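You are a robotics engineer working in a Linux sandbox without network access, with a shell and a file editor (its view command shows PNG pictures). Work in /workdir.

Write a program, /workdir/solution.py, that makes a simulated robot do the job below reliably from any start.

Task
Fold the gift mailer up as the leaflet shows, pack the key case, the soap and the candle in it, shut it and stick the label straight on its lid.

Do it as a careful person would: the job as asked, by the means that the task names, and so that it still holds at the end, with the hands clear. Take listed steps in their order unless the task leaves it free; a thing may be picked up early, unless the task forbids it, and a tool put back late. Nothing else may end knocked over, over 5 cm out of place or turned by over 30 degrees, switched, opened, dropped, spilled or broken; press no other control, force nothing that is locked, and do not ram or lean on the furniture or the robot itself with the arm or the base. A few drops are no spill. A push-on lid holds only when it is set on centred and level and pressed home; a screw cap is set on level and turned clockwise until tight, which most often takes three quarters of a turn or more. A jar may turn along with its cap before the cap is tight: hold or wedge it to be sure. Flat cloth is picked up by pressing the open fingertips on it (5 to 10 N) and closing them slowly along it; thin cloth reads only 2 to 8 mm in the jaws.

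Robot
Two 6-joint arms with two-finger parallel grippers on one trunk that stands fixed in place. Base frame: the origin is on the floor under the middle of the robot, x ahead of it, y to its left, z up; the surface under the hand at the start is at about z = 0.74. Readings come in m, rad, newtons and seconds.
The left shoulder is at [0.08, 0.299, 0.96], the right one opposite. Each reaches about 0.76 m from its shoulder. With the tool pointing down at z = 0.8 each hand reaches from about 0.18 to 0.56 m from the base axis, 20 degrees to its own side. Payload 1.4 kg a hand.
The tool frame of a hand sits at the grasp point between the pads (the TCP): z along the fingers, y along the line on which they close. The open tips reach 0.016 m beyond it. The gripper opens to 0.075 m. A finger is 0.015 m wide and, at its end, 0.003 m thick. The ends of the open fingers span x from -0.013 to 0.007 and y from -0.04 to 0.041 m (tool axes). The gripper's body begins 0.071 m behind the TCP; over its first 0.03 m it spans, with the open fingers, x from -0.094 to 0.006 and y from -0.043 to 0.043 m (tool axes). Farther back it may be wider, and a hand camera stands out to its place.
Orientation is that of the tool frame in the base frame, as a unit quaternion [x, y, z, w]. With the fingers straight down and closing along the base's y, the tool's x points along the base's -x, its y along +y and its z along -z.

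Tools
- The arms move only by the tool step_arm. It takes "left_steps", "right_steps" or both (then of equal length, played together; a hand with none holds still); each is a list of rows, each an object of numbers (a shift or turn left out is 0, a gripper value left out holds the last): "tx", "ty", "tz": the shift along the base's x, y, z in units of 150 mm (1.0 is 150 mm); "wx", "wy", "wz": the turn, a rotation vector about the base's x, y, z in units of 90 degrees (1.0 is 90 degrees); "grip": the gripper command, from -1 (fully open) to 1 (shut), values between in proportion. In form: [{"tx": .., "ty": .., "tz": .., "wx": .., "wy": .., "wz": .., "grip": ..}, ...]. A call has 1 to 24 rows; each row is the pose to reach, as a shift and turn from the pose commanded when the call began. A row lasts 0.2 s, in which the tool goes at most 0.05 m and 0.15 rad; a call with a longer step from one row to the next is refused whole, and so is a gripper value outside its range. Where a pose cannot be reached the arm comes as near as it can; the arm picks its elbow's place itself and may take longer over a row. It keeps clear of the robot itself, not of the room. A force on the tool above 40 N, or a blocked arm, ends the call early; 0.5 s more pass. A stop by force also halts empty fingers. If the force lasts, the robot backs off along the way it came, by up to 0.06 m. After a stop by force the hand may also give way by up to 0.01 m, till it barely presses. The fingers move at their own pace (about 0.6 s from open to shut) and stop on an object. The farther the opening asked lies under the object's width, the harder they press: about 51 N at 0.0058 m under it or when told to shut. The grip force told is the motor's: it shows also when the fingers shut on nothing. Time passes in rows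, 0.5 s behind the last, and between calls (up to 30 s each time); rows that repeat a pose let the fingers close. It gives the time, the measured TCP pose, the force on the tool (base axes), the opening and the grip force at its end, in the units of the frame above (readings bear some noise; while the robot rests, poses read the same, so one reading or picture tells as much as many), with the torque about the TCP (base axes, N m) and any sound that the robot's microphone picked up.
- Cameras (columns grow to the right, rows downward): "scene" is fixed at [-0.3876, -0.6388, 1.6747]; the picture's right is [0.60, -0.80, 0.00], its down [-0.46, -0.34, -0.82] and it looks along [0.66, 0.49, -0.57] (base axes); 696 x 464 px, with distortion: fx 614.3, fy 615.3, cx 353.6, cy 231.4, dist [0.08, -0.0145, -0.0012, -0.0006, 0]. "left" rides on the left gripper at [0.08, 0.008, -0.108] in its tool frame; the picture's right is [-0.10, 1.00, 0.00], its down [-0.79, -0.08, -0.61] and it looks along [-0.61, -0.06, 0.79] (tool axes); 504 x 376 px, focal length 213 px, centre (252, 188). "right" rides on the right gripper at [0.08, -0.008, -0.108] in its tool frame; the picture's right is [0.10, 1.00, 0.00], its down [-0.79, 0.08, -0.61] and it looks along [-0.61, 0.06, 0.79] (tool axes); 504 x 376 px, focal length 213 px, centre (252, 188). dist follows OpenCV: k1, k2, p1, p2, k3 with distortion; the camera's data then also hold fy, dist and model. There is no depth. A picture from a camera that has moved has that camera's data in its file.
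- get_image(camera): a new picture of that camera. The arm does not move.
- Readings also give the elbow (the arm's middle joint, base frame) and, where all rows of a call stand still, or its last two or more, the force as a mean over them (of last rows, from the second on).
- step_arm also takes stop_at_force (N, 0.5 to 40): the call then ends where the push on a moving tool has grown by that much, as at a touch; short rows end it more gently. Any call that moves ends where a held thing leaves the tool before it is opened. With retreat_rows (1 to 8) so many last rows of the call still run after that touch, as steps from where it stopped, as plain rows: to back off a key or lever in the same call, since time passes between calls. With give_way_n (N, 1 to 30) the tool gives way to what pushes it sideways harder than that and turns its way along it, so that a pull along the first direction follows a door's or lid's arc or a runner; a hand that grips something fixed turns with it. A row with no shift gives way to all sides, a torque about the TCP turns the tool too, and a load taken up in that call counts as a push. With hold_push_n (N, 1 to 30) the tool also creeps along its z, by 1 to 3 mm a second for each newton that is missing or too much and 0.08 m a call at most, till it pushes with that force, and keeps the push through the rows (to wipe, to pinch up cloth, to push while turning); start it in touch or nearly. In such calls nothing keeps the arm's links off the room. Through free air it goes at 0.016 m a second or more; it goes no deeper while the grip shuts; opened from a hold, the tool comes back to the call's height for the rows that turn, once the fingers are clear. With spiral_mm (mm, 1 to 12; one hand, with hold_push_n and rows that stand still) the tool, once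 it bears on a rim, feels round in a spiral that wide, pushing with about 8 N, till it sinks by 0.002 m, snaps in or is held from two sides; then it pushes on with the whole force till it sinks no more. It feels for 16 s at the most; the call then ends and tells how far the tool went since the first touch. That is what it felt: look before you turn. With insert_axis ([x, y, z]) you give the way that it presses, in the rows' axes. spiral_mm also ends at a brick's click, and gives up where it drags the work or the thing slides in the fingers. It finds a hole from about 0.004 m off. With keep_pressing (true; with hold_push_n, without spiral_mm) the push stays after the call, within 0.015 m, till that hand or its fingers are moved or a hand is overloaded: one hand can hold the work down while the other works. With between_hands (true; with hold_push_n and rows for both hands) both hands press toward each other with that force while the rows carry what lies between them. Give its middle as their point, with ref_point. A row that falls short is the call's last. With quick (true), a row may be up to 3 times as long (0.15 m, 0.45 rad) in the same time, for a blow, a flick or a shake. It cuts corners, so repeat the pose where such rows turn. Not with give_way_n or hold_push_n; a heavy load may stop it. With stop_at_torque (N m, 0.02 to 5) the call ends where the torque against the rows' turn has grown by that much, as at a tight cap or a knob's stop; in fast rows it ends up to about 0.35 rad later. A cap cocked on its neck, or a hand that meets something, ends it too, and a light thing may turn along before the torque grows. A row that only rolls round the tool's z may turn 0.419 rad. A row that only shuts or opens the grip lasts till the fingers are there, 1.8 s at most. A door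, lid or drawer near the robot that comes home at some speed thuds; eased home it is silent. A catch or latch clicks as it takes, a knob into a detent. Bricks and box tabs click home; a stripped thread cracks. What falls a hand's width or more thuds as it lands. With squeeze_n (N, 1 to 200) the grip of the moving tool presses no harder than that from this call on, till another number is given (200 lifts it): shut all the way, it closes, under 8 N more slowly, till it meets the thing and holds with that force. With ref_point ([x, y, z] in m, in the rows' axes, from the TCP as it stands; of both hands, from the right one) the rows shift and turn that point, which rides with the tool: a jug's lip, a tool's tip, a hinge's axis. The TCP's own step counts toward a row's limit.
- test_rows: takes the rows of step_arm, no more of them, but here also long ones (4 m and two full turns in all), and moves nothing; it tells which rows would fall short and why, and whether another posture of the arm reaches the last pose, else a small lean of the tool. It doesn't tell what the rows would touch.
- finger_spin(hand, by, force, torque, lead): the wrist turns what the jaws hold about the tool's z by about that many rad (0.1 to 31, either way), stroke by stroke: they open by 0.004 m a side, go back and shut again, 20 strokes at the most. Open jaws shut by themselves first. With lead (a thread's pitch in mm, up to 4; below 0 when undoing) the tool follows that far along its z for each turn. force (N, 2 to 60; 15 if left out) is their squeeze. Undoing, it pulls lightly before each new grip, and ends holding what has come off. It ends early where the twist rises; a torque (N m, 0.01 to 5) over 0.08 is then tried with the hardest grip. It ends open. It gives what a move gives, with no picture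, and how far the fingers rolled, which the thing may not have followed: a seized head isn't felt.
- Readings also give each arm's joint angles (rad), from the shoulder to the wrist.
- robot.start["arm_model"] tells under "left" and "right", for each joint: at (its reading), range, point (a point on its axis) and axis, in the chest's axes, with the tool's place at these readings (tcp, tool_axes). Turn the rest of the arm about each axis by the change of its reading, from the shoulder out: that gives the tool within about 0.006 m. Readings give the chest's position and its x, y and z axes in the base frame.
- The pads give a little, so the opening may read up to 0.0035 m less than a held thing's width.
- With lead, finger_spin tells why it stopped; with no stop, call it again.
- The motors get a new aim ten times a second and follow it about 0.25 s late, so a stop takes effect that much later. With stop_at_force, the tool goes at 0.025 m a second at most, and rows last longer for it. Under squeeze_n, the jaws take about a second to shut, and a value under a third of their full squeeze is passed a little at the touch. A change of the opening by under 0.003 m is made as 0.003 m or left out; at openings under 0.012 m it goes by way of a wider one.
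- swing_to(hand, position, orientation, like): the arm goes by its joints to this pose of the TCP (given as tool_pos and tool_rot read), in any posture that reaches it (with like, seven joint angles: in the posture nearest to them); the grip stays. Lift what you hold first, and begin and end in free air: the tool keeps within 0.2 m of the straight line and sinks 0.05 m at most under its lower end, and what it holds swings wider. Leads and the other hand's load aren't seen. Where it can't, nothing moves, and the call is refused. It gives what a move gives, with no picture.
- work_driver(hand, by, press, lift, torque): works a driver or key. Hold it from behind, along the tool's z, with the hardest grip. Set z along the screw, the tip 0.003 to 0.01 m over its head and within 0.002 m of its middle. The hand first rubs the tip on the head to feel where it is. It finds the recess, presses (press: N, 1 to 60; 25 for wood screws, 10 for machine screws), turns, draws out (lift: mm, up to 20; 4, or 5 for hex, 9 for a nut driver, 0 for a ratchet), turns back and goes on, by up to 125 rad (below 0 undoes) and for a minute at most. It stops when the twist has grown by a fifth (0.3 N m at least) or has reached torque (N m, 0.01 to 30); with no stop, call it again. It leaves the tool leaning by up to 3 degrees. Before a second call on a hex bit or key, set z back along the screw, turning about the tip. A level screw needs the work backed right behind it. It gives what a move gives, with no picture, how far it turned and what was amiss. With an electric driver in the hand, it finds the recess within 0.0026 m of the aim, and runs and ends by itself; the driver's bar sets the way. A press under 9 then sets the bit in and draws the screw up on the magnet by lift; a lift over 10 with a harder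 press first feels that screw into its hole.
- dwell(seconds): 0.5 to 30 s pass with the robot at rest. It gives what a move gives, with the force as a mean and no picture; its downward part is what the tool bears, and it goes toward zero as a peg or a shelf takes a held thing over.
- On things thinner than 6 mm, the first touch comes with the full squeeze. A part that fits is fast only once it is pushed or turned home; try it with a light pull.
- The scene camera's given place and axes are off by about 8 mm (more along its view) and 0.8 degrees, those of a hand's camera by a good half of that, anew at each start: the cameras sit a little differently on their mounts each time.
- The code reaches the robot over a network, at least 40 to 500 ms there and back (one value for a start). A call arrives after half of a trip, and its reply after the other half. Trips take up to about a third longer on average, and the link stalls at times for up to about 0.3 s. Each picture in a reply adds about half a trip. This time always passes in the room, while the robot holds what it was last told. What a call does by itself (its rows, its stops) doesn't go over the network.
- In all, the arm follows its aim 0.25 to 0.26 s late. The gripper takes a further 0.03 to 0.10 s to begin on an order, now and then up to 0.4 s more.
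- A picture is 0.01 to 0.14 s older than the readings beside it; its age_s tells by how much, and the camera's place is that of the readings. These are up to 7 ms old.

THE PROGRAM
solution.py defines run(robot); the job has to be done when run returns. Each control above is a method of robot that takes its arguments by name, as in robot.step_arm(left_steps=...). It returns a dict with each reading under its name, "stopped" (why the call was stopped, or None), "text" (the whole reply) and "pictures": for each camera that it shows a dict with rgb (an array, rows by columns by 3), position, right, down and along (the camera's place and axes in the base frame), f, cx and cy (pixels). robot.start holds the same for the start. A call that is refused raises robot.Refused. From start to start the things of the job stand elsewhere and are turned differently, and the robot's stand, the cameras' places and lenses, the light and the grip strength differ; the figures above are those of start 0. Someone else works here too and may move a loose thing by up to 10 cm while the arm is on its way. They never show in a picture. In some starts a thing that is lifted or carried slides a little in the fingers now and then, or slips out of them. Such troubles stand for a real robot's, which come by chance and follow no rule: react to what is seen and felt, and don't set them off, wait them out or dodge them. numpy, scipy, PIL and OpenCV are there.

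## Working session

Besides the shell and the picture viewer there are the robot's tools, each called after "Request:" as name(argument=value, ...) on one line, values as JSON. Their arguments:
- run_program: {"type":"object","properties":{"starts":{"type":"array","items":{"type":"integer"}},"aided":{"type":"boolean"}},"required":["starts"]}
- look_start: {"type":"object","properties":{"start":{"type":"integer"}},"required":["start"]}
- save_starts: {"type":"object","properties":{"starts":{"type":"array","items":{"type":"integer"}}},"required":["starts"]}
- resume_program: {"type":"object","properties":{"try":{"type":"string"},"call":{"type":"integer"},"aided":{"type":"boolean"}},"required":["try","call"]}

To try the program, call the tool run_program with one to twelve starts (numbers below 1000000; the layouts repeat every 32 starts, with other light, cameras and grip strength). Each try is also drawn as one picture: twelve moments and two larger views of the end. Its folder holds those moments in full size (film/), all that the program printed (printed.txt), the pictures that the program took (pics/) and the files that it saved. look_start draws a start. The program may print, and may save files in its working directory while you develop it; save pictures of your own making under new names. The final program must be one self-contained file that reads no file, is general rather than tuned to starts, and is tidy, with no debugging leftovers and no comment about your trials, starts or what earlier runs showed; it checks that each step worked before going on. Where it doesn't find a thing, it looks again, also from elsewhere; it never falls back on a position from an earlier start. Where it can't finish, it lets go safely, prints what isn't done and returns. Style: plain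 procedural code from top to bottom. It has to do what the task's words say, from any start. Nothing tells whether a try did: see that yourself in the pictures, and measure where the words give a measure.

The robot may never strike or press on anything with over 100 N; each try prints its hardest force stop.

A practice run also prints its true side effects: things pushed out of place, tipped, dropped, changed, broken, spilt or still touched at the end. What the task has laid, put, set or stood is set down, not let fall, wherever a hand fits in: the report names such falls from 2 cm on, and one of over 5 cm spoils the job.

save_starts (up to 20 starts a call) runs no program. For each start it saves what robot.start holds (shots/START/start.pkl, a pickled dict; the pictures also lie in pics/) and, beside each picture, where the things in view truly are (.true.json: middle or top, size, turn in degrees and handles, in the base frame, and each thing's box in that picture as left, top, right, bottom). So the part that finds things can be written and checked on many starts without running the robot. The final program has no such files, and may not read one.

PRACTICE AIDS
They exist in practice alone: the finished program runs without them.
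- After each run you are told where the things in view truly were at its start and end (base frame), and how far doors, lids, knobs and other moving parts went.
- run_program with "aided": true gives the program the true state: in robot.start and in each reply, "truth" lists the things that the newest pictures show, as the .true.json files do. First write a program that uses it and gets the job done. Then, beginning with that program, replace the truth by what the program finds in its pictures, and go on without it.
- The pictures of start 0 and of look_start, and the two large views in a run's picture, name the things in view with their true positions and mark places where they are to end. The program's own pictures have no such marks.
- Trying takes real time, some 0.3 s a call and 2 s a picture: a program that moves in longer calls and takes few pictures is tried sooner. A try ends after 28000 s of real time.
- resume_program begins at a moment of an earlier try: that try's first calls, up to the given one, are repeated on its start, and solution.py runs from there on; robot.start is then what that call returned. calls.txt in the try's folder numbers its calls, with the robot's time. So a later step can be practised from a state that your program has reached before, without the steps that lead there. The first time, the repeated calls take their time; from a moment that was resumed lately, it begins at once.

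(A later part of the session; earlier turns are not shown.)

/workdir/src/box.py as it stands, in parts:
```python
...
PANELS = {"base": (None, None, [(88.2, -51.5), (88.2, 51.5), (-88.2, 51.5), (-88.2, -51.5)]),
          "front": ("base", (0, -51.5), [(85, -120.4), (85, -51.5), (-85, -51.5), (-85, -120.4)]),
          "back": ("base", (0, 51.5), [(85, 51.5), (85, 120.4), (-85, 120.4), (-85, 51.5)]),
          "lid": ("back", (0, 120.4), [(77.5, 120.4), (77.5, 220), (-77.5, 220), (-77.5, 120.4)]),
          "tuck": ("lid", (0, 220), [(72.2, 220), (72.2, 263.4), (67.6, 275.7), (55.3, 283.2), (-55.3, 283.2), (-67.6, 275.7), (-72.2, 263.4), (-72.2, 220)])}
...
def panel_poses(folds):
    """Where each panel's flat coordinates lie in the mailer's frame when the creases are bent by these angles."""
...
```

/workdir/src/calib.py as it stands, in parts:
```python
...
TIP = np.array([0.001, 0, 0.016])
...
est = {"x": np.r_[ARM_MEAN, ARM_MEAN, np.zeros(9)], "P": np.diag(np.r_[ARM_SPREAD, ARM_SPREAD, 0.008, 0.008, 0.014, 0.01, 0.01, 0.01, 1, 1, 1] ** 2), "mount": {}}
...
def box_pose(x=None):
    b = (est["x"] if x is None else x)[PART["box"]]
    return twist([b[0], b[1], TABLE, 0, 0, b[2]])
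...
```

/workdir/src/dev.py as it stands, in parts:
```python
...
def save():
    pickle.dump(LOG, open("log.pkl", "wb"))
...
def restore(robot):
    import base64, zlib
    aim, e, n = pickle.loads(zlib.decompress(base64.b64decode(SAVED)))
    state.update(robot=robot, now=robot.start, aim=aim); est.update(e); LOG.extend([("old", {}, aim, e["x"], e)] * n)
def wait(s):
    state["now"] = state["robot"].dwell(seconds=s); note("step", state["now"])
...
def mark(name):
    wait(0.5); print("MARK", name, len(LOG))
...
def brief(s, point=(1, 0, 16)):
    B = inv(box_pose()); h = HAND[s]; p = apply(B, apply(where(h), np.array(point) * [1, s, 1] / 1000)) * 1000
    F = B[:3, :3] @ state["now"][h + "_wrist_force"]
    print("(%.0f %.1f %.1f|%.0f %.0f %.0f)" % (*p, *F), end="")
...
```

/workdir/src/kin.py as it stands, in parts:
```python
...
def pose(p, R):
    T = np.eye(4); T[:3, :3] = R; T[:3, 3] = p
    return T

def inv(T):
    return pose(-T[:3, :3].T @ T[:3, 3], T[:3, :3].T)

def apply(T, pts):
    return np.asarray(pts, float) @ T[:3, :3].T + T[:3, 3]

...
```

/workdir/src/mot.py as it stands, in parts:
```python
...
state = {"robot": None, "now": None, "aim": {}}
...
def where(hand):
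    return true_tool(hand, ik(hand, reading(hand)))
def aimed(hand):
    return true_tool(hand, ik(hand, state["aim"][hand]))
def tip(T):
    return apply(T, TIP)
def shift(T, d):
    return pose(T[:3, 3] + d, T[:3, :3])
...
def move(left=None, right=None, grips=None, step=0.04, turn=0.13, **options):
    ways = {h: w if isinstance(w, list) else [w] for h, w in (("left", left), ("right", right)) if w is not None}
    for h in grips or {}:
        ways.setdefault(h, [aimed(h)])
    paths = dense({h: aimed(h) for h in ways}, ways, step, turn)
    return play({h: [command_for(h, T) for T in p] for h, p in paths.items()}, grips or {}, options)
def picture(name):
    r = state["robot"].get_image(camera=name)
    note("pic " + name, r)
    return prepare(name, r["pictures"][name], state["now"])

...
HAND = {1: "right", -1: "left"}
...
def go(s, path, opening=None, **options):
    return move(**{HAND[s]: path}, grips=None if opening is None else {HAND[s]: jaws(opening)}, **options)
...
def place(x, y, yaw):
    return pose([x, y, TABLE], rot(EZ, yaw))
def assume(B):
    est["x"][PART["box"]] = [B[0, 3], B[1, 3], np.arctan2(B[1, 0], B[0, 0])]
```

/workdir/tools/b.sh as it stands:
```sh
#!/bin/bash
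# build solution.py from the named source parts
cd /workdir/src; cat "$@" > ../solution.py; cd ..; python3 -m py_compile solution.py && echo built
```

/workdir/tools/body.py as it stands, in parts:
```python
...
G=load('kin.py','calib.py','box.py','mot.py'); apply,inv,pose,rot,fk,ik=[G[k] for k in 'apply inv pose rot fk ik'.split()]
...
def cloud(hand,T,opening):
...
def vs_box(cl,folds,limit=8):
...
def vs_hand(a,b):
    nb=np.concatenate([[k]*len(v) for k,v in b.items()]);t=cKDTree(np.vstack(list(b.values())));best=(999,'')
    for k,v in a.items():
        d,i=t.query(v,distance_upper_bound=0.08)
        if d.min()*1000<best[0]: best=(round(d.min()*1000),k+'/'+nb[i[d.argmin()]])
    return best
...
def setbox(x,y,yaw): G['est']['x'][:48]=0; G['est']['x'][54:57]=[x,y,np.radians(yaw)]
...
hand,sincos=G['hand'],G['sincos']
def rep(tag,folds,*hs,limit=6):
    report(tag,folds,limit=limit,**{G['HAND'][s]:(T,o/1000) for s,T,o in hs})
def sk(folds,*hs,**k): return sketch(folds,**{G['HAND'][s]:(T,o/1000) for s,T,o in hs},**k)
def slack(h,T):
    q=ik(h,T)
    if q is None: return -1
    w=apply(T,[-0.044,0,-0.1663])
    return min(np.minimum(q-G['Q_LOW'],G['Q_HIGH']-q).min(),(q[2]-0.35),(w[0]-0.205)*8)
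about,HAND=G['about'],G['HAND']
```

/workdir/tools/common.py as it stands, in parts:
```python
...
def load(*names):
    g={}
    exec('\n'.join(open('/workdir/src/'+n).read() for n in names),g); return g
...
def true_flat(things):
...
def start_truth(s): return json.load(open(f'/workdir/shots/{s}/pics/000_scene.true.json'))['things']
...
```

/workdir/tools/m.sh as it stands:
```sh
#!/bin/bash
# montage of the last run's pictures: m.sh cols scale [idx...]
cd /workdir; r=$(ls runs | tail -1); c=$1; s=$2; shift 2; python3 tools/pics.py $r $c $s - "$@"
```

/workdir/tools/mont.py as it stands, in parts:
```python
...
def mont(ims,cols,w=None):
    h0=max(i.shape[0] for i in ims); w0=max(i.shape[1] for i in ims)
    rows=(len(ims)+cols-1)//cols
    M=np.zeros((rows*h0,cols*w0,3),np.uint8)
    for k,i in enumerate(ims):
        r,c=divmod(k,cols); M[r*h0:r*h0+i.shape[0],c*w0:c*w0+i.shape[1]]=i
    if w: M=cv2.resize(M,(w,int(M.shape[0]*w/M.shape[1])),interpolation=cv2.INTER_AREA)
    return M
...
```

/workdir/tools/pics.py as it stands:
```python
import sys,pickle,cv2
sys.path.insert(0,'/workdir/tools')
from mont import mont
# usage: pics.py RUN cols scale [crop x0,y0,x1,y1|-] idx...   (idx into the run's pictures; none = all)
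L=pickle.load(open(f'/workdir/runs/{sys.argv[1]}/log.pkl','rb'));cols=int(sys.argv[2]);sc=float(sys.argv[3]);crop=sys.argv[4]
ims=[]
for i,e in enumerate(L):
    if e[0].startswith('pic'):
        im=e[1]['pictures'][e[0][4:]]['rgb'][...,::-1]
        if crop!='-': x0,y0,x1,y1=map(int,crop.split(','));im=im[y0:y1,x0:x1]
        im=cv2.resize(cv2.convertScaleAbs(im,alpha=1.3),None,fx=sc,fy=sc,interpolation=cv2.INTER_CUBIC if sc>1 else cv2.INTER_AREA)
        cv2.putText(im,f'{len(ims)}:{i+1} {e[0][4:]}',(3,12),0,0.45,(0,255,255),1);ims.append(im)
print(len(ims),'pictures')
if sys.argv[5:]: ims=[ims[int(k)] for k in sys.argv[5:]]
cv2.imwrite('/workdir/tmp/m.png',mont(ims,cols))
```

Request:
resume_program(try="027_start9", call=49, aided=true)

```text
start 9: the program ran to its end; ended at 129 s after 52 calls; force stops 0; side effects: gift box front is still touched; picture: runs/030_start9/film.png
truly, at the start (base frame, m): gift mailer middle [0.353, 0.012, 0.741], turned -91.0 degrees; key case middle [0.653, 0.314, 0.748], turned 112.0 degrees; gift mailer inside top [0.357, 0.012, 0.743], turned -91.0 degrees; soap middle [0.425, 0.365, 0.748], turned 13.0 degrees; candle middle [0.485, 0.252, 0.749], turned -59.0 degrees; label middle [0.29, -0.354, 0.815], turned -105.0 degrees; label feeder middle [0.327, -0.364, 0.777], turned -105.0 degrees; gift mailer left inner wall middle [0.359, 0.21, 0.741], turned to -0.0 degrees (shut 90.0, open 0.0); gift mailer left wall top middle [0.358, 0.173, 0.741], turned to -0.0 degrees (shut 90.0, open 0.0); gift mailer left outer wall middle [0.357, 0.135, 0.741], turned to -0.0 degrees (shut 90.0, open 0.0); gift mailer left front ear middle [0.272, 0.122, 0.741], turned to -0.0 degrees (shut 90.0, open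 0.0); gift mailer left back ear middle [0.441, 0.118, 0.741], turned to 0.0 degrees (shut 90.0, open 0.0); gift mailer front wall middle [0.268, 0.014, 0.741], turned to 0.0 degrees (shut 90.0, open 0.0); gift mailer left lid wing middle [0.526, 0.11, 0.741], turned to 0.0 degrees (shut 90.0, open 0.0); gift mailer back wall middle [0.44, 0.01, 0.741], turned to -0.0 degrees (shut 90.0, open 0.0); gift mailer right inner wall middle [0.348, -0.186, 0.741], turned to -0.0 degrees (shut 90.0, open 0.0)
truly, at the end (base frame, m): gift mailer middle [0.394, 0.032, 0.743], turned -105.0 degrees; key case middle [0.653, 0.314, 0.748], turned 112.0 degrees; gift mailer inside top [0.398, 0.031, 0.744], turned -105.0 degrees; soap middle [0.425, 0.365, 0.748], turned 13.0 degrees; candle middle [0.526, 0.243, 0.749], turned -43.0 degrees; label middle [0.29, -0.354, 0.815], turned -105.0 degrees; gift mailer right front ear middle [0.316, -0.059, 0.774], turned to 1.2 degrees (shut 90.0, open 0.0); gift mailer front wall middle [0.343, 0.045, 0.777], turned to 87.8 degrees (shut 90.0, open 0.0); gift mailer right outer wall middle [0.363, -0.087, 0.742], turned to 0.9 degrees (shut 90.0, open 0.0); gift mailer right wall top middle [0.353, -0.124, 0.742], turned to 0.2 degrees (shut 90.0, open 0.0); gift mailer right back ear middle [0.447, -0.094, 0.753], turned to 0.6 degrees (shut 90.0, open 0.0); gift mailer back wall middle [0.476, 0.01, 0.755], turned to 20.3 degrees (shut 90.0, open 0.0); gift mailer right inner wall middle [0.344, -0.159, 0.742], turned to 0.1 degrees (shut 90.0, open 0.0); gift mailer left inner wall middle [0.445, 0.223, 0.745], turned to 0.6 degrees (shut 90.0, open 0.0); gift mailer left outer wall middle [0.426, 0.151, 0.744], turned to -0.8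 degrees (shut 90.0, open 0.0); gift mailer left wall top middle [0.436, 0.187, 0.744], turned to 0.5 degrees (shut 90.0, open 0.0)
truly, parts that move: gift mailer left inner wall turns from 90 (shut) to 0 (open) degrees: -0 at the start, -2.4 to 13.1 on the way, 0.6 at the end; gift mailer left wall top turns from 90 (shut) to 0 (open) degrees: -0 at the start, -2.2 to 13 on the way, 0.5 at the end; gift mailer left outer wall turns from 90 (shut) to 0 (open) degrees: -0 at the start, -1.8 to 8.1 on the way, -0.8 at the end; gift mailer left front ear turns from 90 (shut) to 0 (open) degrees: -0 at the start, -1.1 to -0 on the way, -1.1 at the end; gift mailer left back ear turns from 90 (shut) to 0 (open) degrees: 0 at the start, 0 to 0.1 on the way, 0.1 at the end; gift mailer front wall turns from 90 (shut) to 0 (open) degrees: 0 at the start, 0 to 102.6 on the way, 87.8 at the end; gift mailer left lid wing turns from 90 (shut) to 0 (open) degrees: 0 at the start, 0 to 0.2 on the way, 0.2 at the end; gift mailer back wall turns from 90 (shut) to 0 (open) degrees: -0 at the start, -0 to 50.7 on the way, 20.3 at the end
[ [0.442, 0.062, 0.934] -86.0 47 liw=-2 lwt=-2 ]
want [[ 456.8   62.4  946.9]
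 [ 398.1   46.7 1007.7]]
front wall None
[ [0.453, 0.062, 0.946] -82.0 46  ]
0.0026
[ [0.453, 0.062, 0.945] -82.0 46  ]
[ [0.395, 0.036, 0.746] -103.0 4 bw=4 fw=62 ]
JOINT LIMIT left [-0.23, 0.81, 1.24, 1.55, 0.41, -0.33]
JOINT LIMIT left [-0.18, 0.84, 1.19, 1.57, 0.42, -0.43]
JOINT LIMIT left [-0.13, 0.87, 1.14, 1.57, 0.44, -0.51]
JOINT LIMIT left [-0.08, 0.9, 1.08, 1.58, 0.47, -0.59]
JOINT LIMIT left [-0.03, 0.92, 1.03, 1.57, 0.49, -0.66]
JOINT LIMIT left [0.02, 0.94, 0.98, 1.57, 0.52, -0.73]
JOINT LIMIT left [0.07, 0.96, 0.94, 1.56, 0.55, -0.79]
JOINT LIMIT left [0.12, 0.98, 0.9, 1.54, 0.59, -0.85]
(8 86.7 3.8|-3 -5 10)MARK pinned 73
(46 -58.8 75.7|-0 1 0)(8 86.4 4.3|-3 -2 10)[ [0.395, 0.035, 0.756] -103.0 16 bw=16 fw=54 ]
(46 -47.7 99.2|-2 2 0)(9 85.8 4.6|-2 -3 11)[ [0.399, 0.033, 0.768] -103.0 29 bw=28 fw=43 ]
(49 -30.4 123.1|-1 2 -1)(11 85.7 6.0|-2 -2 12)[ [0.405, 0.029, 0.781] -103.0 44 bw=41 fw=31 l=3 ]
(50 -12.3 136.4|-0 -2 -1)(12 85.7 6.1|-2 -2 12)[ [0.412, 0.027, 0.788] -103.0 54 bw=51 fw=22 l=4 ]
[ [0.428, 0.022, 0.799] -104.0 40 bw=30 fw=36 low=-2 ]
(52 39.4 151.7|-2 1 1)[ [0.453, 0.015, 0.804] -104.0 50 bw=39 fw=43 low=-2 ]
(50 91.5 146.1|2 -6 1)[ [0.484, 0.008, 0.799] -104.0 59 bw=50 fw=54 low=-2 ]
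(50 61.4 150.5|-1 2 -0)[ [0.476, 0.009, 0.806] -104.0 46 bw=35 fw=53 low=-2 ]
[ [0.395, 0.032, 0.745] -105.0 3 bw=20 fw=65 liw=3 low=2 ]
(48 -47.6 51.5|1 -2 2)[ [0.395, 0.032, 0.743] -105.0 1 bw=20 fw=86 ]
(48 -34.6 48.8|3 -3 4)[ [0.395, 0.032, 0.743] -105.0 1 bw=20 fw=103 ]
(48 -48.2 50.4|-0 1 2)[ [0.395, 0.032, 0.743] -105.0 1 bw=20 fw=88 ]
MARK walls 100
[ [0.394, 0.032, 0.743] -105.0 1 bw=20 fw=88 ]
```

```bash
cd /workdir && tools/m.sh 3 0.75
```

```text
8 pictures
```

View /workdir/tmp/m.png

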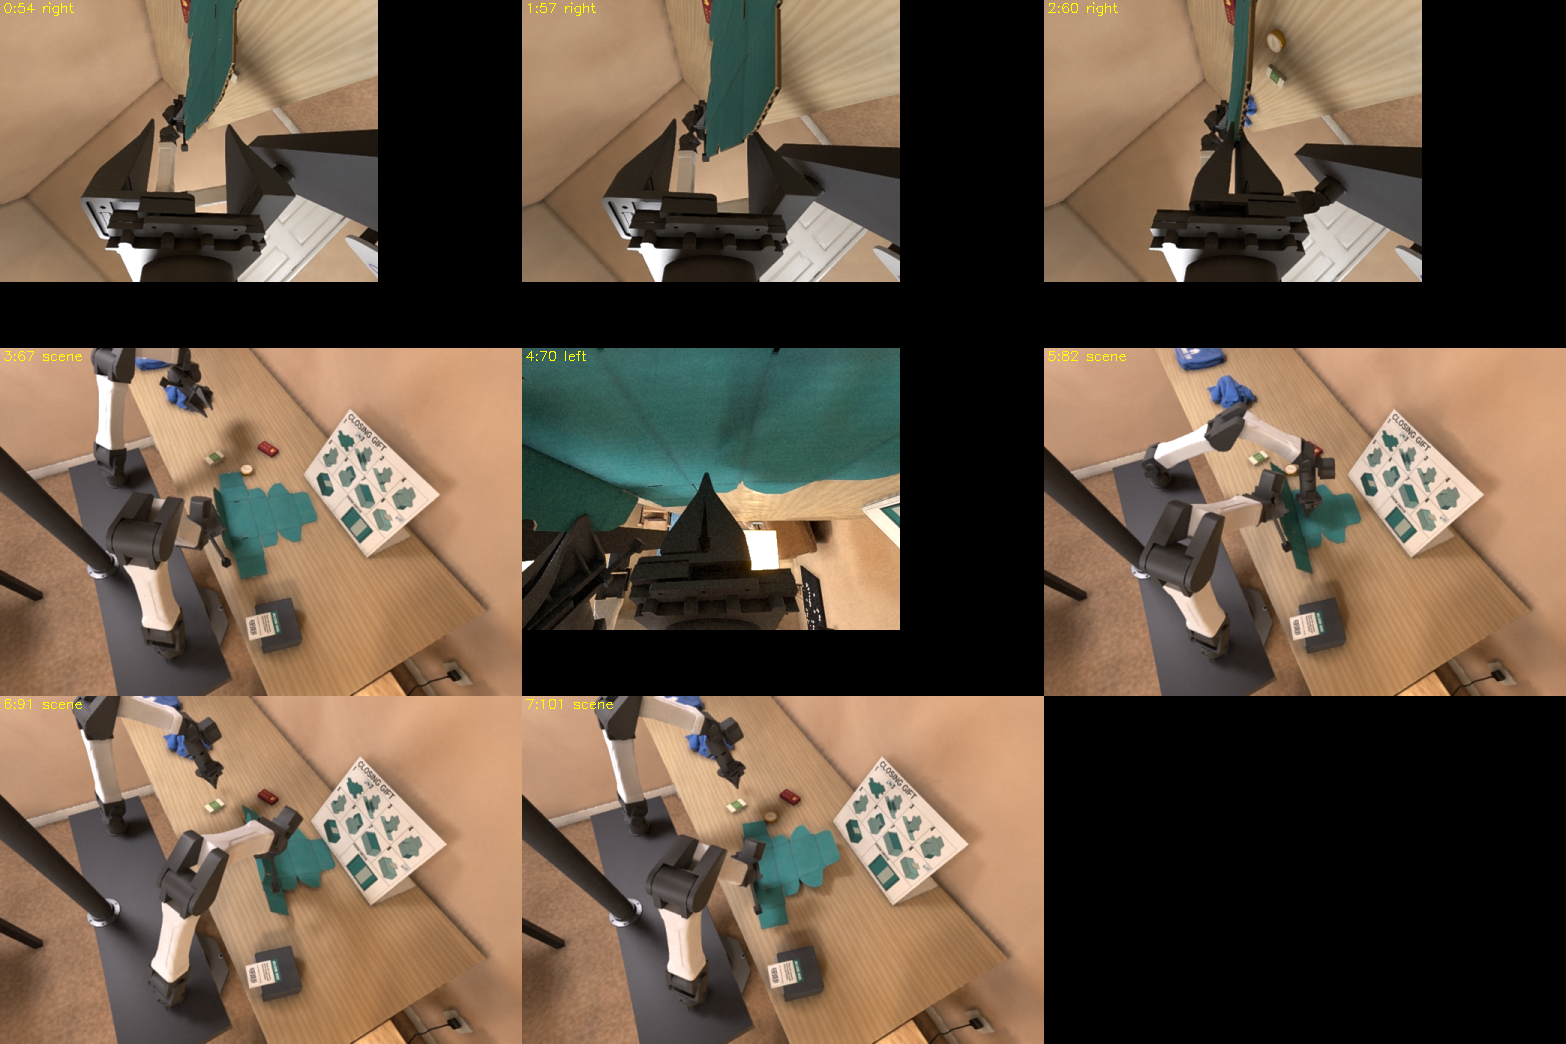

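```bash
cd /workdir && cat > tmp/s1.py <<'E'
import sys; sys.path.insert(0,'/workdir/tools')
from body import *
import itertools
back = lambda b: about([0, .0515, .0014], [-1, 0, 0], b)
def held(M,f,X=50,lean=42):
    B=G['box_pose']();return B@M@about([0,-.0515,.0014],[-1,0,0],f)@inv(B)@hand(1,(X,-99.5,1.4),0,lean,90)
# box-relative clearance of pin poses at the end of the fold
setbox(.39,.03,-90);ok=[]
for X,Y,cam,lean,tilt in itertools.product((-60,-30),(90,100),(0,180),(10,25,40),(0,10,20,30)):
    P=hand(-1,(X*-1,Y,0),cam,lean if cam==0 else -lean,tilt if cam==0 else -tilt)
    TILT[0]=back(108);cl=cloud('left',P,0);v=vs_box(cl,{'back':108,'front':0},30);TILT[0]=np.eye(4)
    d=min([x for k,x in v.items() if k.split('/')[1] in('base','front','left front ear','left outer','left top','left inner')]+[30])
    g=vs_hand(cl,cloud('right',held(back(108),0),0))[0]
    if d>=5 and g>20: ok.append((X,Y,cam,lean,tilt,d,g))
print(len(ok));res=[]
for x,y,yaw in itertools.product((.33,.35,.37,.39),(.0,.05,.1),(-100,-85,-70,-55,-40)):
    setbox(x,y,yaw)
    sr=[max((slack('right',held(back(b),f)),f) for f in fs) for b,fs in((0,(50,60,70)),(30,(30,40)),(60,(10,20)),(90,(0,)),(108,(0,)))]
    for X,Y,cam,lean,tilt,d,g in ok:
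        sl=slack('left',hand(-1,(-X,Y,0),cam,lean if cam==0 else -lean,tilt if cam==0 else -tilt))
        res.append((round(float(min(sl,min(sr)[0])),2),x,y,yaw,X,Y,cam,lean,tilt,d,g,round(float(sl),2),[(round(float(a),2),f) for a,f in sr]))
seen=set()
for r in sorted(res)[::-1]:
    if r[1:4] not in seen and len(seen)<14: print(r);seen.add(r[1:4])
E
python3 tmp/s1.py
```

```text
0
```

```bash
cd /workdir && cat > tmp/s0.py <<'E'
import sys; sys.path.insert(0,'/workdir/tools')
from body import *
back = lambda b: about([0, .0515, .0014], [-1, 0, 0], b)
def held(M,f,X=50,lean=42):
    B=G['box_pose']();return B@M@about([0,-.0515,.0014],[-1,0,0],f)@inv(B)@hand(1,(X,-99.5,1.4),0,lean,90)
setbox(.39,.03,-90);ims=[]
for tilt in (20,-20):
    P=hand(-1,(30,95,0),0,30,tilt);R=held(back(105),0)
    TILT[0]=back(105);rep('t%d'%tilt,{'back':105},(-1,P,0),(1,R,0),limit=20);ims+=sk({'back':105},(-1,P,0),(1,R,0));TILT[0]=np.eye(4)
cv2.imwrite('/workdir/tmp/m.png',mont(ims,3))
E
python3 tmp/s0.py
```

```text
t20: L[ camera/left inner=0 camera/left outer=0 camera/left top=0 f+/back=5 f+/base=0 f+/front=6 f+/left outer=18 f-/back=3 f-/base=0 f-/front=18 f-/left outer=17 j5/front=4 j5/left front ear=11 motor/base=2 motor/front=0 motor/left front ear=16 motor/left outer=20 rail/base=0 rail/front=0 rail/left front ear=9 rail/left outer=1 stalk/left front ear=13 stalk/left inner=0 stalk/left outer=0 stalk/left top=0 tip+/back=0 tip-/back=0] R[ f+/front=0 f+/right front ear=8 f-/front=0 f-/right front ear=8 tip+/front=0 tip-/front=0] gap 42 rail/tip-
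t-20: L[ f+/back=3 f+/lid=17 f-/back=5 rail/base=4 rail/front=6 rail/left front ear=6 rail/left outer=6 tip+/back=0 tip+/lid=19 tip-/back=0] R[ f+/front=0 f+/right front ear=8 f-/front=0 f-/right front ear=8 tip+/front=0 tip-/front=0] gap 42 rail/tip-
```

View /workdir/tmp/m.png

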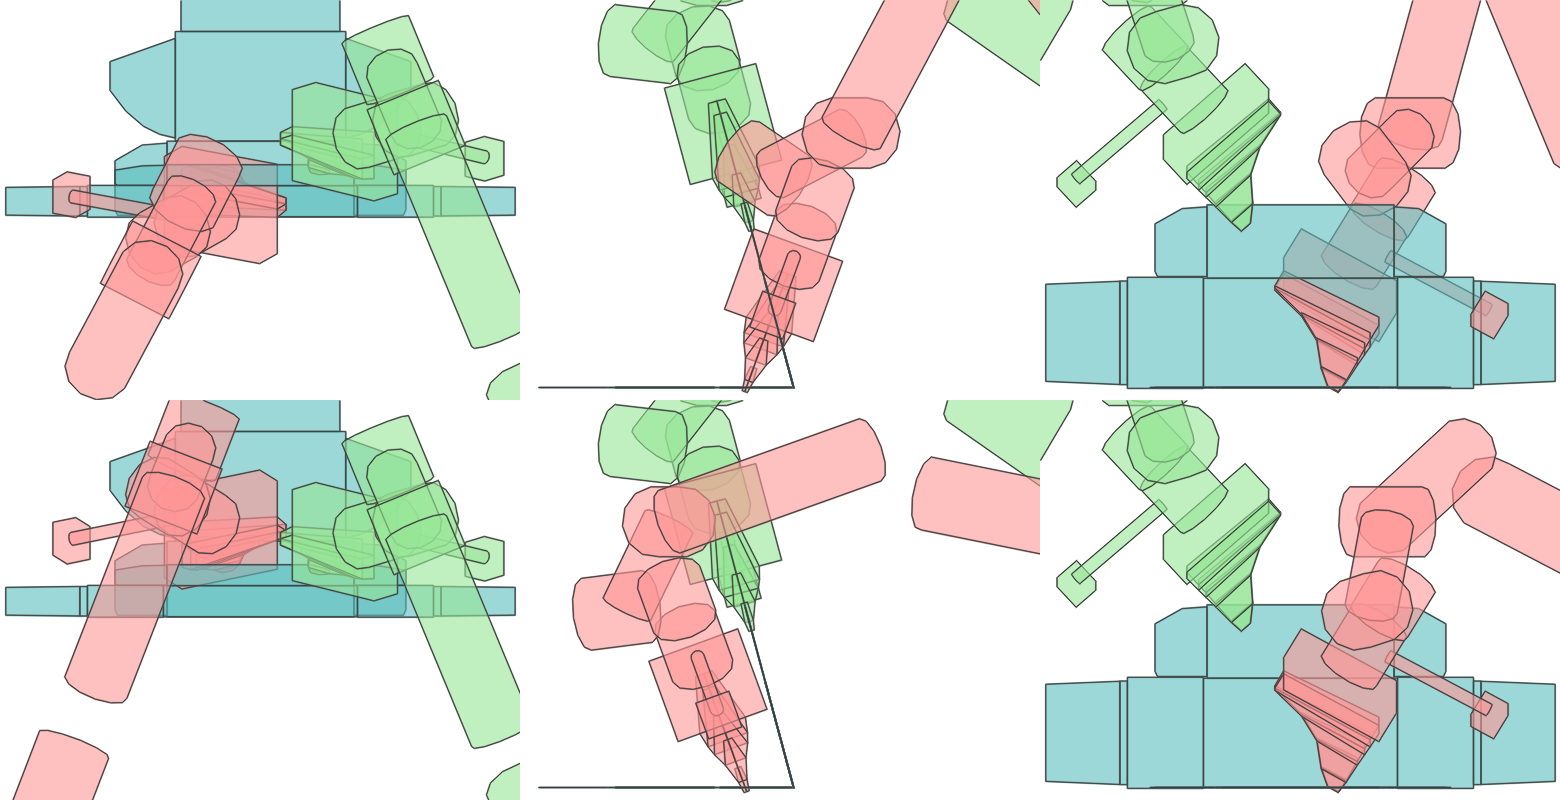

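```bash
cd /workdir && sed -i 's/(0,180),(10,25,40),(0,10,20,30))/(0,),(20,30,40),(-15,-20,-25))/; s/(-60,-30),(90,100)/(-60,-30,-10),(92,100)/' tmp/s1.py && python3 tmp/s1.py
```

```text
10
(0.15, 0.35, 0.05, -85, -10, 100, 0, 40, -25, 9.0, 40, 0.6, [(0.26, 70), (0.37, 40), (0.96, 20), (0.85, 0), (0.15, 0)])
(0.15, 0.35, 0.0, -85, -10, 100, 0, 40, -25, 9.0, 40, 0.65, [(0.26, 70), (0.37, 40), (0.87, 20), (0.8, 0), (0.15, 0)])
(0.1, 0.33, 0.1, -85, -10, 100, 0, 40, -25, 9.0, 40, 0.6, [(0.1, 70), (0.21, 40), (0.8, 20), (0.93, 0), (0.26, 0)])
(0.1, 0.33, 0.05, -85, -10, 100, 0, 40, -25, 9.0, 40, 0.69, [(0.1, 70), (0.21, 40), (0.8, 20), (0.9, 0), (0.29, 0)])
(0.1, 0.33, 0.0, -85, -10, 100, 0, 40, -25, 9.0, 40, 0.73, [(0.1, 70), (0.21, 40), (0.8, 20), (0.85, 0), (0.25, 0)])
(0.0, 0.37, 0.1, -100, -60, 100, 0, 20, -20, 5.0, 52, 0.0, [(0.15, 70), (0.25, 40), (0.84, 20), (1.06, 0), (0.62, 0)])
(-0.01, 0.35, 0.1, -100, -10, 100, 0, 40, -25, 9.0, 40, 0.11, [(-0.01, 70), (0.09, 40), (0.68, 20), (1.08, 0), (0.7, 0)])
(-0.01, 0.35, 0.05, -100, -10, 100, 0, 40, -25, 9.0, 40, 0.09, [(-0.01, 70), (0.09, 40), (0.68, 20), (1.02, 0), (0.67, 0)])
(-0.03, 0.37, 0.0, -85, -10, 100, 0, 40, -25, 9.0, 40, 0.53, [(0.41, 70), (0.53, 40), (0.94, 20), (0.75, 0), (-0.03, 0)])
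(-0.17, 0.33, 0.1, -100, -10, 100, 0, 40, -25, 9.0, 40, 0.25, [(-0.17, 70), (-0.07, 40), (0.52, 20), (1.1, 0), (0.78, 0)])
(-0.17, 0.33, 0.05, -100, -10, 100, 0, 40, -25, 9.0, 40, 0.27, [(-0.17, 70), (-0.07, 40), (0.52, 20), (1.04, 0), (0.74, 0)])
(-0.17, 0.33, 0.0, -100, -10, 100, 0, 40, -25, 9.0, 40, 0.24, [(-0.17, 70), (-0.07, 40), (0.52, 20), (0.98, 0), (0.66, 0)])
(-1.0, 0.39, 0.1, -40, -10, 100, 0, 40, -25, 9.0, 40, 0.82, [(0.04, 70), (0.05, 40), (0.09, 10), (-1.0, 0), (-1.0, 0)])
(-1.0, 0.39, 0.1, -55, -10, 100, 0, 40, -25, 9.0, 40, 0.75, [(0.49, 50), (0.49, 40), (0.49, 20), (-1.0, 0), (-1.0, 0)])
```

```bash
cd /workdir && cat >> src/dev.py <<'E'
TN = {"base": "", "front": " front wall", "back": " back wall", "lid": " lid", "tuck": " tuck flap"}
TC = {"base": (0, 0), "front": (0, -86), "back": (0, 86), "lid": (0, 170.3), "tuck": (0, 251)}
for _n, _s in (("left", -1), ("right", 1)):
    for _a, _b, _c in (("back ear", "back ear", (107.6, 84.6)), ("front ear", "front ear", (107.6, -84.6)), ("inner", "inner wall", (197.85, 0)), ("wing", "lid wing", (102.2, 170)), ("outer", "outer wall", (122.9, 0)), ("top", "wall top", (160.9, 0))):
        TN[_n + " " + _a] = f" {_n} {_b}"; TC[_n + " " + _a] = (_c[0] * _s, _c[1])
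def true_state(things=None):
    t = {k["name"]: k for k in (things or state["now"].get("truth", []))}; F = est.setdefault("tf", {}); seen = []
    for n in TN:
        k = t.get("gift mailer" + TN[n])
        if k and "now" in k: F[n] = k["now"]
        if k and (n == "base" or PANELS[n][0] in seen): seen.append(n)
    if len(seen) < 3: return None, F
    P = panel_poses(F)
    A = np.array([apply(P[n], [TC[n][0] / 1000, TC[n][1] / 1000, 0.0013]) for n in seen]); B = np.array([t["gift mailer" + TN[n]]["centre"] for n in seen])
    R = Rot.align_vectors(B - B.mean(0), A - A.mean(0))[0].as_matrix()
    return est.get("D", np.eye(4)) @ pose(B.mean(0) - R @ A.mean(0), R), F
def tell(tag=""):
    B, F = true_state()
    if B is None: print(tag, "?"); return
    d = inv(box_pose()) @ B; ab = lambda n: "".join(w[0] for w in n.split()) if " " in n else n[:2]
    print(tag, "[%.0f %.0f %.0f|%.0f %.0f %.1f]" % (*d[:3, 3] * 1000, *np.degrees(Rot.from_matrix(d[:3, :3]).as_rotvec())), " ".join("%s=%.0f" % (ab(n), v) for n, v in F.items() if abs(v) > 1.5))
def tlook(*cams):
    for c in cams: picture(c)
    if cams: wait(0.5)
    B, F = true_state(); assume(B); return F
E
python3 - <<'E'
import sys; sys.path.insert(0,'/workdir/tools')
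from common import *
g=load('kin.py','calib.py','box.py','mot.py','dev.py')
L=pickle.load(open('/workdir/runs/013_start9/log.pkl','rb'));e=L[35]
print(e[1]['pictures'].keys(), e[3][54:57])
T=true_flat(start_truth(9));print(T)
g['est'].update(e[4]);D=g['box_pose']()@g['inv'](T);print(D[:3,3]*1000,np.degrees(np.arctan2(D[1,0],D[0,0])));print(np.round(D,5).tolist())
E
```

```text
dict_keys([]) [ 0.4  0.  -1.6]
[[-0.   1.   0.   0.4]
 [-1.  -0.   0.   0. ]
 [ 0.   0.   1.   0.7]
 [ 0.   0.   0.   1. ]]
[  7.  -11.2   0. ] 0.6061416299429077
[[0.99994, -0.01058, 0.0, 0.00702], [0.01058, 0.99994, 0.0, -0.01117], [0.0, 0.0, 1.0, 0.0], [0.0, 0.0, 0.0, 1.0]]
```

```bash
cd /workdir && cat >> src/mot.py <<'E'
def settle(s, T, times=2):
    """Correct the command until the hand stands at T in spite of the joints' friction."""
    for _ in range(times):
        miss = T[:3, 3] - where(HAND[s])[:3, 3]
        if np.linalg.norm(miss) < 0.0012: break
        go(s, shift(aimed(HAND[s]), 0.9 * miss))
def feel_down(s, depth, force=4):
    """Lower the hand in small steps until something bears it; True if it did."""
    h = HAND[s]
    for _ in range(int(depth / 0.003) + 1):
        go(s, shift(aimed(h), [0, 0, -0.003]))
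        if tip(where(h))[2] - tip(aimed(h))[2] > 0.002 and state["now"][h + "_wrist_force"][2] > force: return True
    return False
E
cat > src/p1.py <<'E'
def run(robot):
  try:
    restore(robot); globals()["CHECK"] = True
    est["D"] = np.array([[0.99994, -0.01058, 0.0, 0.00702], [0.01058, 0.99994, 0.0, -0.01117], [0.0, 0.0, 1.0, 0.0], [0.0, 0.0, 0.0, 1.0]])
    back = lambda b: about([0, .0515, .0014], [-1, 0, 0], b)
    front = lambda f: about([0, -.0515, .0014], [-1, 0, 0], f)
    pitch = lambda a: about([.055, .283, 0], [-1, 0, 0], a)
    B1 = place(0.37, 0.04, -75); assume(B1)
    grip = inv(B1) @ hand(1, (50, -99.5, 1.4), 0, 42, 90)
    M = pitch(45) @ about([.055, 0, 0], [0, 1, 0], 10)
    A = B1 @ M @ inv(B1) @ hand(-1, (208, 22, 1.4), -90, 20, -90)
    G = B1 @ M @ grip; back_off = pose([0, 0, -0.05], np.eye(3)); low = pose([0, 0.015, 0], np.eye(3))
    move(left=A, step=0.02); tell("lift")
    go(1, [G @ low @ back_off, G @ low], 75); go(1, G @ low, 0); print(state["now"]["right_opening"]); tell("grip")
    go(-1, A, 30); go(-1, [A @ back_off, shift(A @ back_off, [0, 0, 0.03]), hand(-1, (230, 60, 200), -30, 25, -15)])
    B2 = place(0.355, 0.04, -90); assume(B2)
    go(1, [place(0.37, 0.04, -80) @ pitch(22) @ front(28) @ grip, place(0.365, 0.04, -85) @ pitch(8) @ front(58) @ grip, shift(B2 @ front(80) @ grip, [0, 0, 0.009])], step=0.015, turn=0.08)
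    for k in range(6):
        go(1, shift(aimed("right"), [0, 0, -0.003])); brief(1)
        if state["now"]["right_wrist_force"][2] > 5: break
    picture("scene"); tell("flat"); F = tlook(); B = box_pose()
    grip = inv(B @ front(F["front"])) @ where("right"); print(apply(grip, TIP) * 1000, grip[:3, 1])
    pin = lambda z: hand(-1, (10, 100, z), 0, 40, -25)
    go(-1, [pin(60), pin(15)], 0); go(-1, pin(-5), step=0.006); brief(-1); mark("pinned")
    for b in (28, 50, 70, 90, 100, 106):
        T = B @ back(b) @ front(min(80, 108 - b)) @ grip
        go(1, T, step=0.008)
        if b > 95: settle(1, T)
        brief(1); print(apply(inv(B) @ T, TIP) * 1000, end=""); brief(-1); tell(b)
    picture("scene"); go(1, B @ back(88) @ front(15) @ grip)
    go(-1, [pin(12), pin(12) @ pose([0, 0, -0.12], np.eye(3)), hand(-1, (230, 60, 200), -30, 25, -15)]); tell("free")
    go(1, [shift(B @ back(b) @ front(f) @ grip, [0, 0, 0.004]) for b, f in ((60, 30), (30, 60), (0, 85))], step=0.015); tell("down")
    for f in (90, 100, 106, 90):
        T = B @ front(f) @ grip; go(1, T, step=0.008, turn=0.06); brief(1); tell(f)
    mark("walls"); picture("scene"); tell()
  finally: save()
E
tools/b.sh kin.py calib.py box.py mot.py dev.py saved.py p1.py
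```

```text
built
```

Request:
resume_program(try="027_start9", call=49, aided=true)

```text
start 9: the program crashed; ended at 118 s after 51 calls; force stops 0; side effects: gift box front is still touched; gift box back is still touched; picture: runs/031_start9/film.png
truly, at the start (base frame, m): gift mailer middle [0.353, 0.012, 0.741], turned -91.0 degrees; key case middle [0.653, 0.314, 0.748], turned 112.0 degrees; gift mailer inside top [0.357, 0.012, 0.743], turned -91.0 degrees; soap middle [0.425, 0.365, 0.748], turned 13.0 degrees; candle middle [0.485, 0.252, 0.749], turned -59.0 degrees; label middle [0.29, -0.354, 0.815], turned -105.0 degrees; label feeder middle [0.327, -0.364, 0.777], turned -105.0 degrees; gift mailer left inner wall middle [0.359, 0.21, 0.741], turned to -0.0 degrees (shut 90.0, open 0.0); gift mailer left wall top middle [0.358, 0.173, 0.741], turned to -0.0 degrees (shut 90.0, open 0.0); gift mailer left outer wall middle [0.357, 0.135, 0.741], turned to -0.0 degrees (shut 90.0, open 0.0); gift mailer left front ear middle [0.272, 0.122, 0.741], turned to -0.0 degrees (shut 90.0, open 0.0); gift mailer left back ear middle [0.441, 0.118, 0.741], turned to 0.0 degrees (shut 90.0, open 0.0); gift mailer front wall middle [0.268, 0.014, 0.741], turned to 0.0 degrees (shut 90.0, open 0.0); gift mailer left lid wing middle [0.526, 0.11, 0.741], turned to 0.0 degrees (shut 90.0, open 0.0); gift mailer back wall middle [0.44, 0.01, 0.741], turned to -0.0 degrees (shut 90.0, open 0.0); gift mailer right inner wall middle [0.348, -0.186, 0.741], turned to -0.0 degrees (shut 90.0, open 0.0)
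truly, at the end (base frame, m): gift mailer middle [0.409, 0.05, 0.793], turned -89.0 degrees; key case middle [0.653, 0.314, 0.748], turned 112.0 degrees; gift mailer inside top [0.411, 0.05, 0.79], turned -89.0 degrees; soap middle [0.425, 0.365, 0.748], turned 13.0 degrees; candle middle [0.485, 0.252, 0.749], turned -59.0 degrees; label middle [0.29, -0.354, 0.815], turned -105.0 degrees; gift mailer back wall middle [0.449, 0.051, 0.742], turned to 83.3 degrees (shut 90.0, open 0.0); gift mailer right front ear middle [0.415, -0.058, 0.876], turned to 1.3 degrees (shut 90.0, open 0.0); gift mailer front wall middle [0.412, 0.05, 0.878], turned to 21.7 degrees (shut 90.0, open 0.0); gift mailer lid middle [0.533, 0.052, 0.742], turned to 0.8 degrees (shut 90.0, open 0.0); gift mailer left back ear middle [0.445, 0.158, 0.742], turned to 0.3 degrees (shut 90.0, open 0.0); gift mailer left lid wing middle [0.53, 0.155, 0.742], turned to 0.5 degrees (shut 90.0, open 0.0); gift mailer right back ear middle [0.449, -0.057, 0.742], turned to 1.4 degrees (shut 90.0, open 0.0); gift mailer right outer wall middle [0.412, -0.073, 0.793], turned to 0.7 degrees (shut 90.0, open 0.0); gift mailer right lid wing middle [0.535, -0.05, 0.742], turned to 1.4 degrees (shut 90.0, open 0.0); gift mailer left outer wall middle [0.406, 0.173, 0.793], turned to 0.0 degrees (shut 90.0, open 0.0)
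truly, parts that move: gift mailer left inner wall turns from 90 (shut) to 0 (open) degrees: -0 at the start, -8.2 to 13.1 on the way, 0.2 at the end; gift mailer left wall top turns from 90 (shut) to 0 (open) degrees: -0 at the start, -8.6 to 13 on the way, -8.6 at the end; gift mailer left outer wall turns from 90 (shut) to 0 (open) degrees: -0 at the start, -6.8 to 8.1 on the way, 0 at the end; gift mailer left front ear turns from 90 (shut) to 0 (open) degrees: -0 at the start, -0 to -0 on the way, 0 at the end; gift mailer left back ear turns from 90 (shut) to 0 (open) degrees: 0 at the start, 0 to 0.3 on the way, 0.3 at the end; gift mailer front wall turns from 90 (shut) to 0 (open) degrees: 0 at the start, -0.1 to 83.8 on the way, 21.7 at the end; gift mailer left lid wing turns from 90 (shut) to 0 (open) degrees: 0 at the start, 0 to 0.5 on the way, 0.5 at the end; gift mailer back wall turns from 90 (shut) to 0 (open) degrees: -0 at the start, -0.1 to 100.7 on the way, 83.3 at the end
lift [5 79 193|-40 14 -6.1] li=-2 lt=-2
0.0026
grip [6 82 197|-45 9 -3.7] li=-4 lo=8 lt=-3
JOINT LIMIT left [-0.47, 0.63, 1.38, 1.56, 0.54, -0.01]
JOINT LIMIT left [-0.45, 0.63, 1.35, 1.57, 0.58, -0.11]
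JOINT LIMIT left [-0.43, 0.62, 1.34, 1.57, 0.63, -0.19]
JOINT LIMIT left [-0.4, 0.6, 1.34, 1.56, 0.67, -0.27]
JOINT LIMIT left [-0.38, 0.57, 1.35, 1.54, 0.72, -0.35]
(46 -52.7 59.5|0 0 1)(47 -53.1 56.7|-1 -0 2)(46 -53.3 53.0|-0 -0 3)(46 -53.6 50.7|-0 -0 2)(45 -52.5 48.7|3 -3 9)flat [-1 15 3|0 2 2.0] lo=-2 lt=-3 ro=2 fr=76 rbe=2
[  43.  -101.6   -4. ] [-0. -0. -1.]
(-4 96.3 4.9|-2 -5 9)MARK pinned 77
(43 -32.5 100.0|3 -3 -1)[ 43.  -29.1  99.1](-2 95.8 7.2|-0 -0 8)28 [0 3 31|-25 -0 0.1] lo=-2 lt=-3 fr=84 ba=17 li=7
(44 -10.2 130.9|0 -4 0)[ 43.   -4.4 129.6](-1 96.3 7.5|-0 0 9)50 [0 14 47|-45 0 0.1] lo=-2 lt=-3 fr=65 ba=36 li=9
(44 16.1 148.6|2 -7 -0)[ 43.   26.6 147.5](-1 96.8 7.4|-0 1 8)70 [-0 26 57|-62 0 0.2] lo=-2 lt=-3 fr=49 ba=54 li=9
(44 49.8 155.8|3 -7 -0)[ 43.   61.8 153.7](-1 97.2 6.7|-0 1 7)90 [-0 42 60|-81 -0 -0.0] lt=-3 fr=31 ba=75 li=6
(43 78.0 153.1|0 3 1)[ 43.   79.7 152.1](-2 97.2 6.2|-1 -1 7)100 [-0 55 57|-97 -0 -0.1] lt=-3 fr=17 ba=94 li=3
(44 88.6 149.8|4 -7 -1)[ 43.   90.2 149.7](-2 97.3 6.0|-1 1 8)106 [-0 61 55|-103 -0 -0.2] lt=-3 fr=11 ba=100 li=2
Traceback (most recent call last):
  File "solution.py", line 520, in run
    go(-1, [pin(12), pin(12) @ pose([0, 0, -0.12], np.eye(3)), hand(-1, (230, 60, 200), -30, 25, -15)]); tell("free")
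    ~~^^^^^^^^^^^^^^^^^^^^^^^^^^^^^^^^^^^^^^^^^^^^^^^^^^^^^^^^^^^^^^^^^^^^^^^^^^^^^^^^^^^^^^^^^^^^^^^^^
  File "solution.py", line 372, in go
    return move(**{HAND[s]: path}, grips=None if opening is None else {HAND[s]: jaws(opening)}, **options)
  File "solution.py", line 340, in move
    return play({h: [command_for(h, T) for T in p] for h, p in paths.items()}, grips or {}, options)
                     ~~~~~~~~~~~^^^^^^
  File "solution.py", line 312, in command_for
    if q is None: raise RuntimeError(f"{hand} hand cannot reach {np.round(tip(T), 3)}")
                  ^^^^^^^^^^^^^^^^^^^^^^^^^^^^^^^^^^^^^^^^^^^^^^^^^^^^^^^^^^^^^^^^^^^^^
RuntimeError: left hand cannot reach [0.5 0.1 0.8]
```

View /workdir/runs/031_start9/film.png

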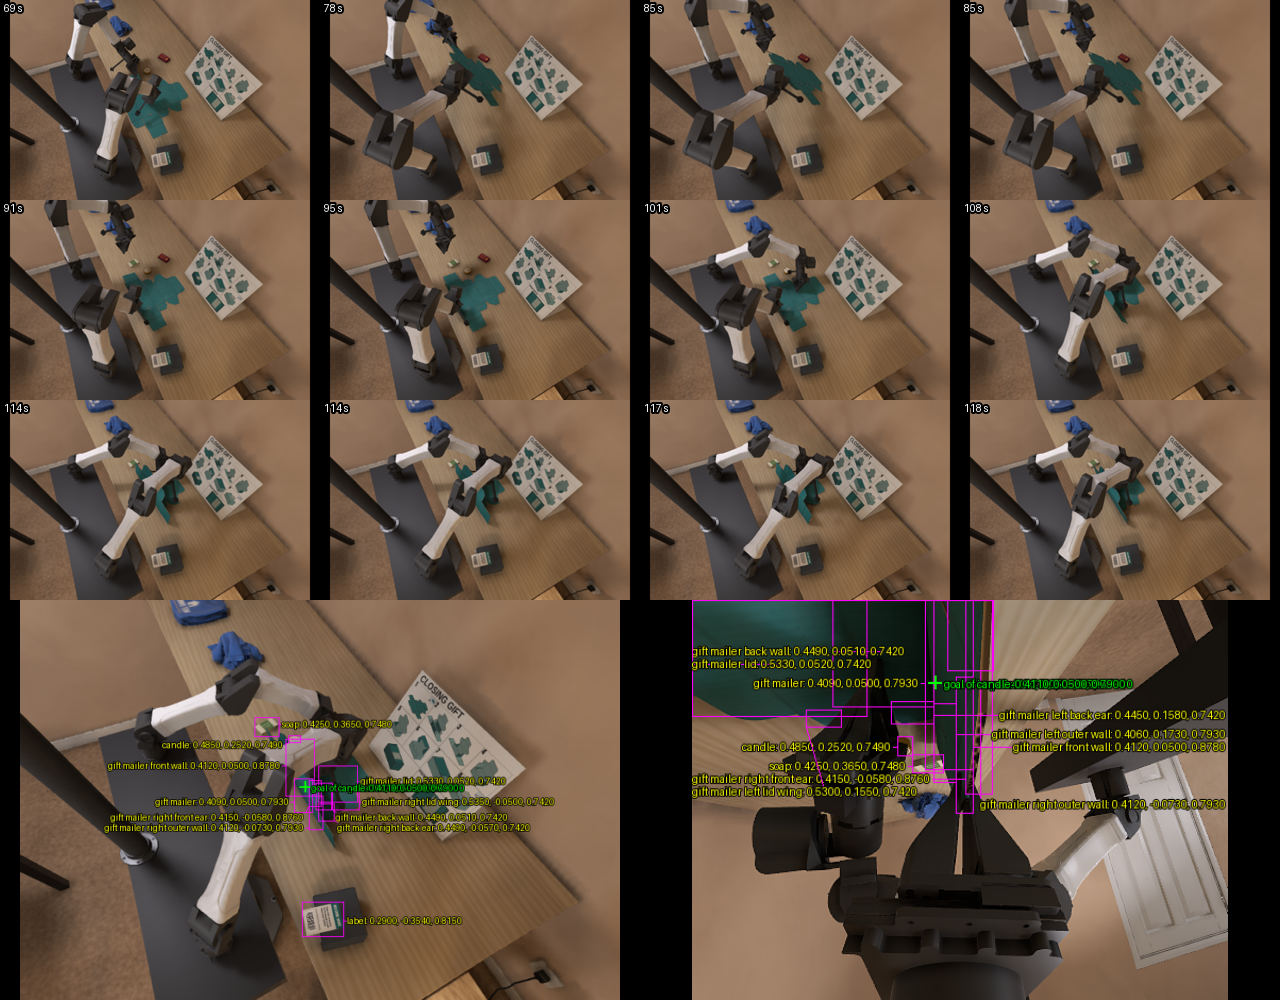

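```bash
cd /workdir && python3 - <<'E'
import pickle
L=pickle.load(open('/workdir/runs/031_start9/log.pkl','rb'))
for i,e in enumerate(L):
    if e[0]=='step':
        t={k['name'][12:]:k.get('now') for k in e[1].get('truth',[])}
        print(i+1,[t.get('left '+n) for n in('outer wall','wall top','inner wall')],end=' ')
E
```

```text
51 [-0.2, -2.2, -2.4] 53 [0.3, -1.4, -1.6] 55 [7.6, -3.1, -4.1] 57 [0.7, -0.6, -0.6] 59 [-6.7, -8.6, -8.2] 61 [-2.0, None, 0.2] 63 [-2.0, None, 0.2] 65 [-2.0, None, 0.2] 67 [-2.0, None, 0.2] 69 [-2.0, None, 0.2] 71 [-2.0, None, 0.2] 74 [None, None, None] 76 [None, None, None] 77 [None, None, None] 79 [None, None, None] 81 [None, None, None] 83 [None, None, None] 85 [0.0, None, None] 87 [0.0, None, None] 89 [0.0, None, None] 91 [0.0, None, None] 93 [0.0, None, None] 95 [0.0, None, None] 97 [0.0, None, None] 100 [0.0, None, None] 
```

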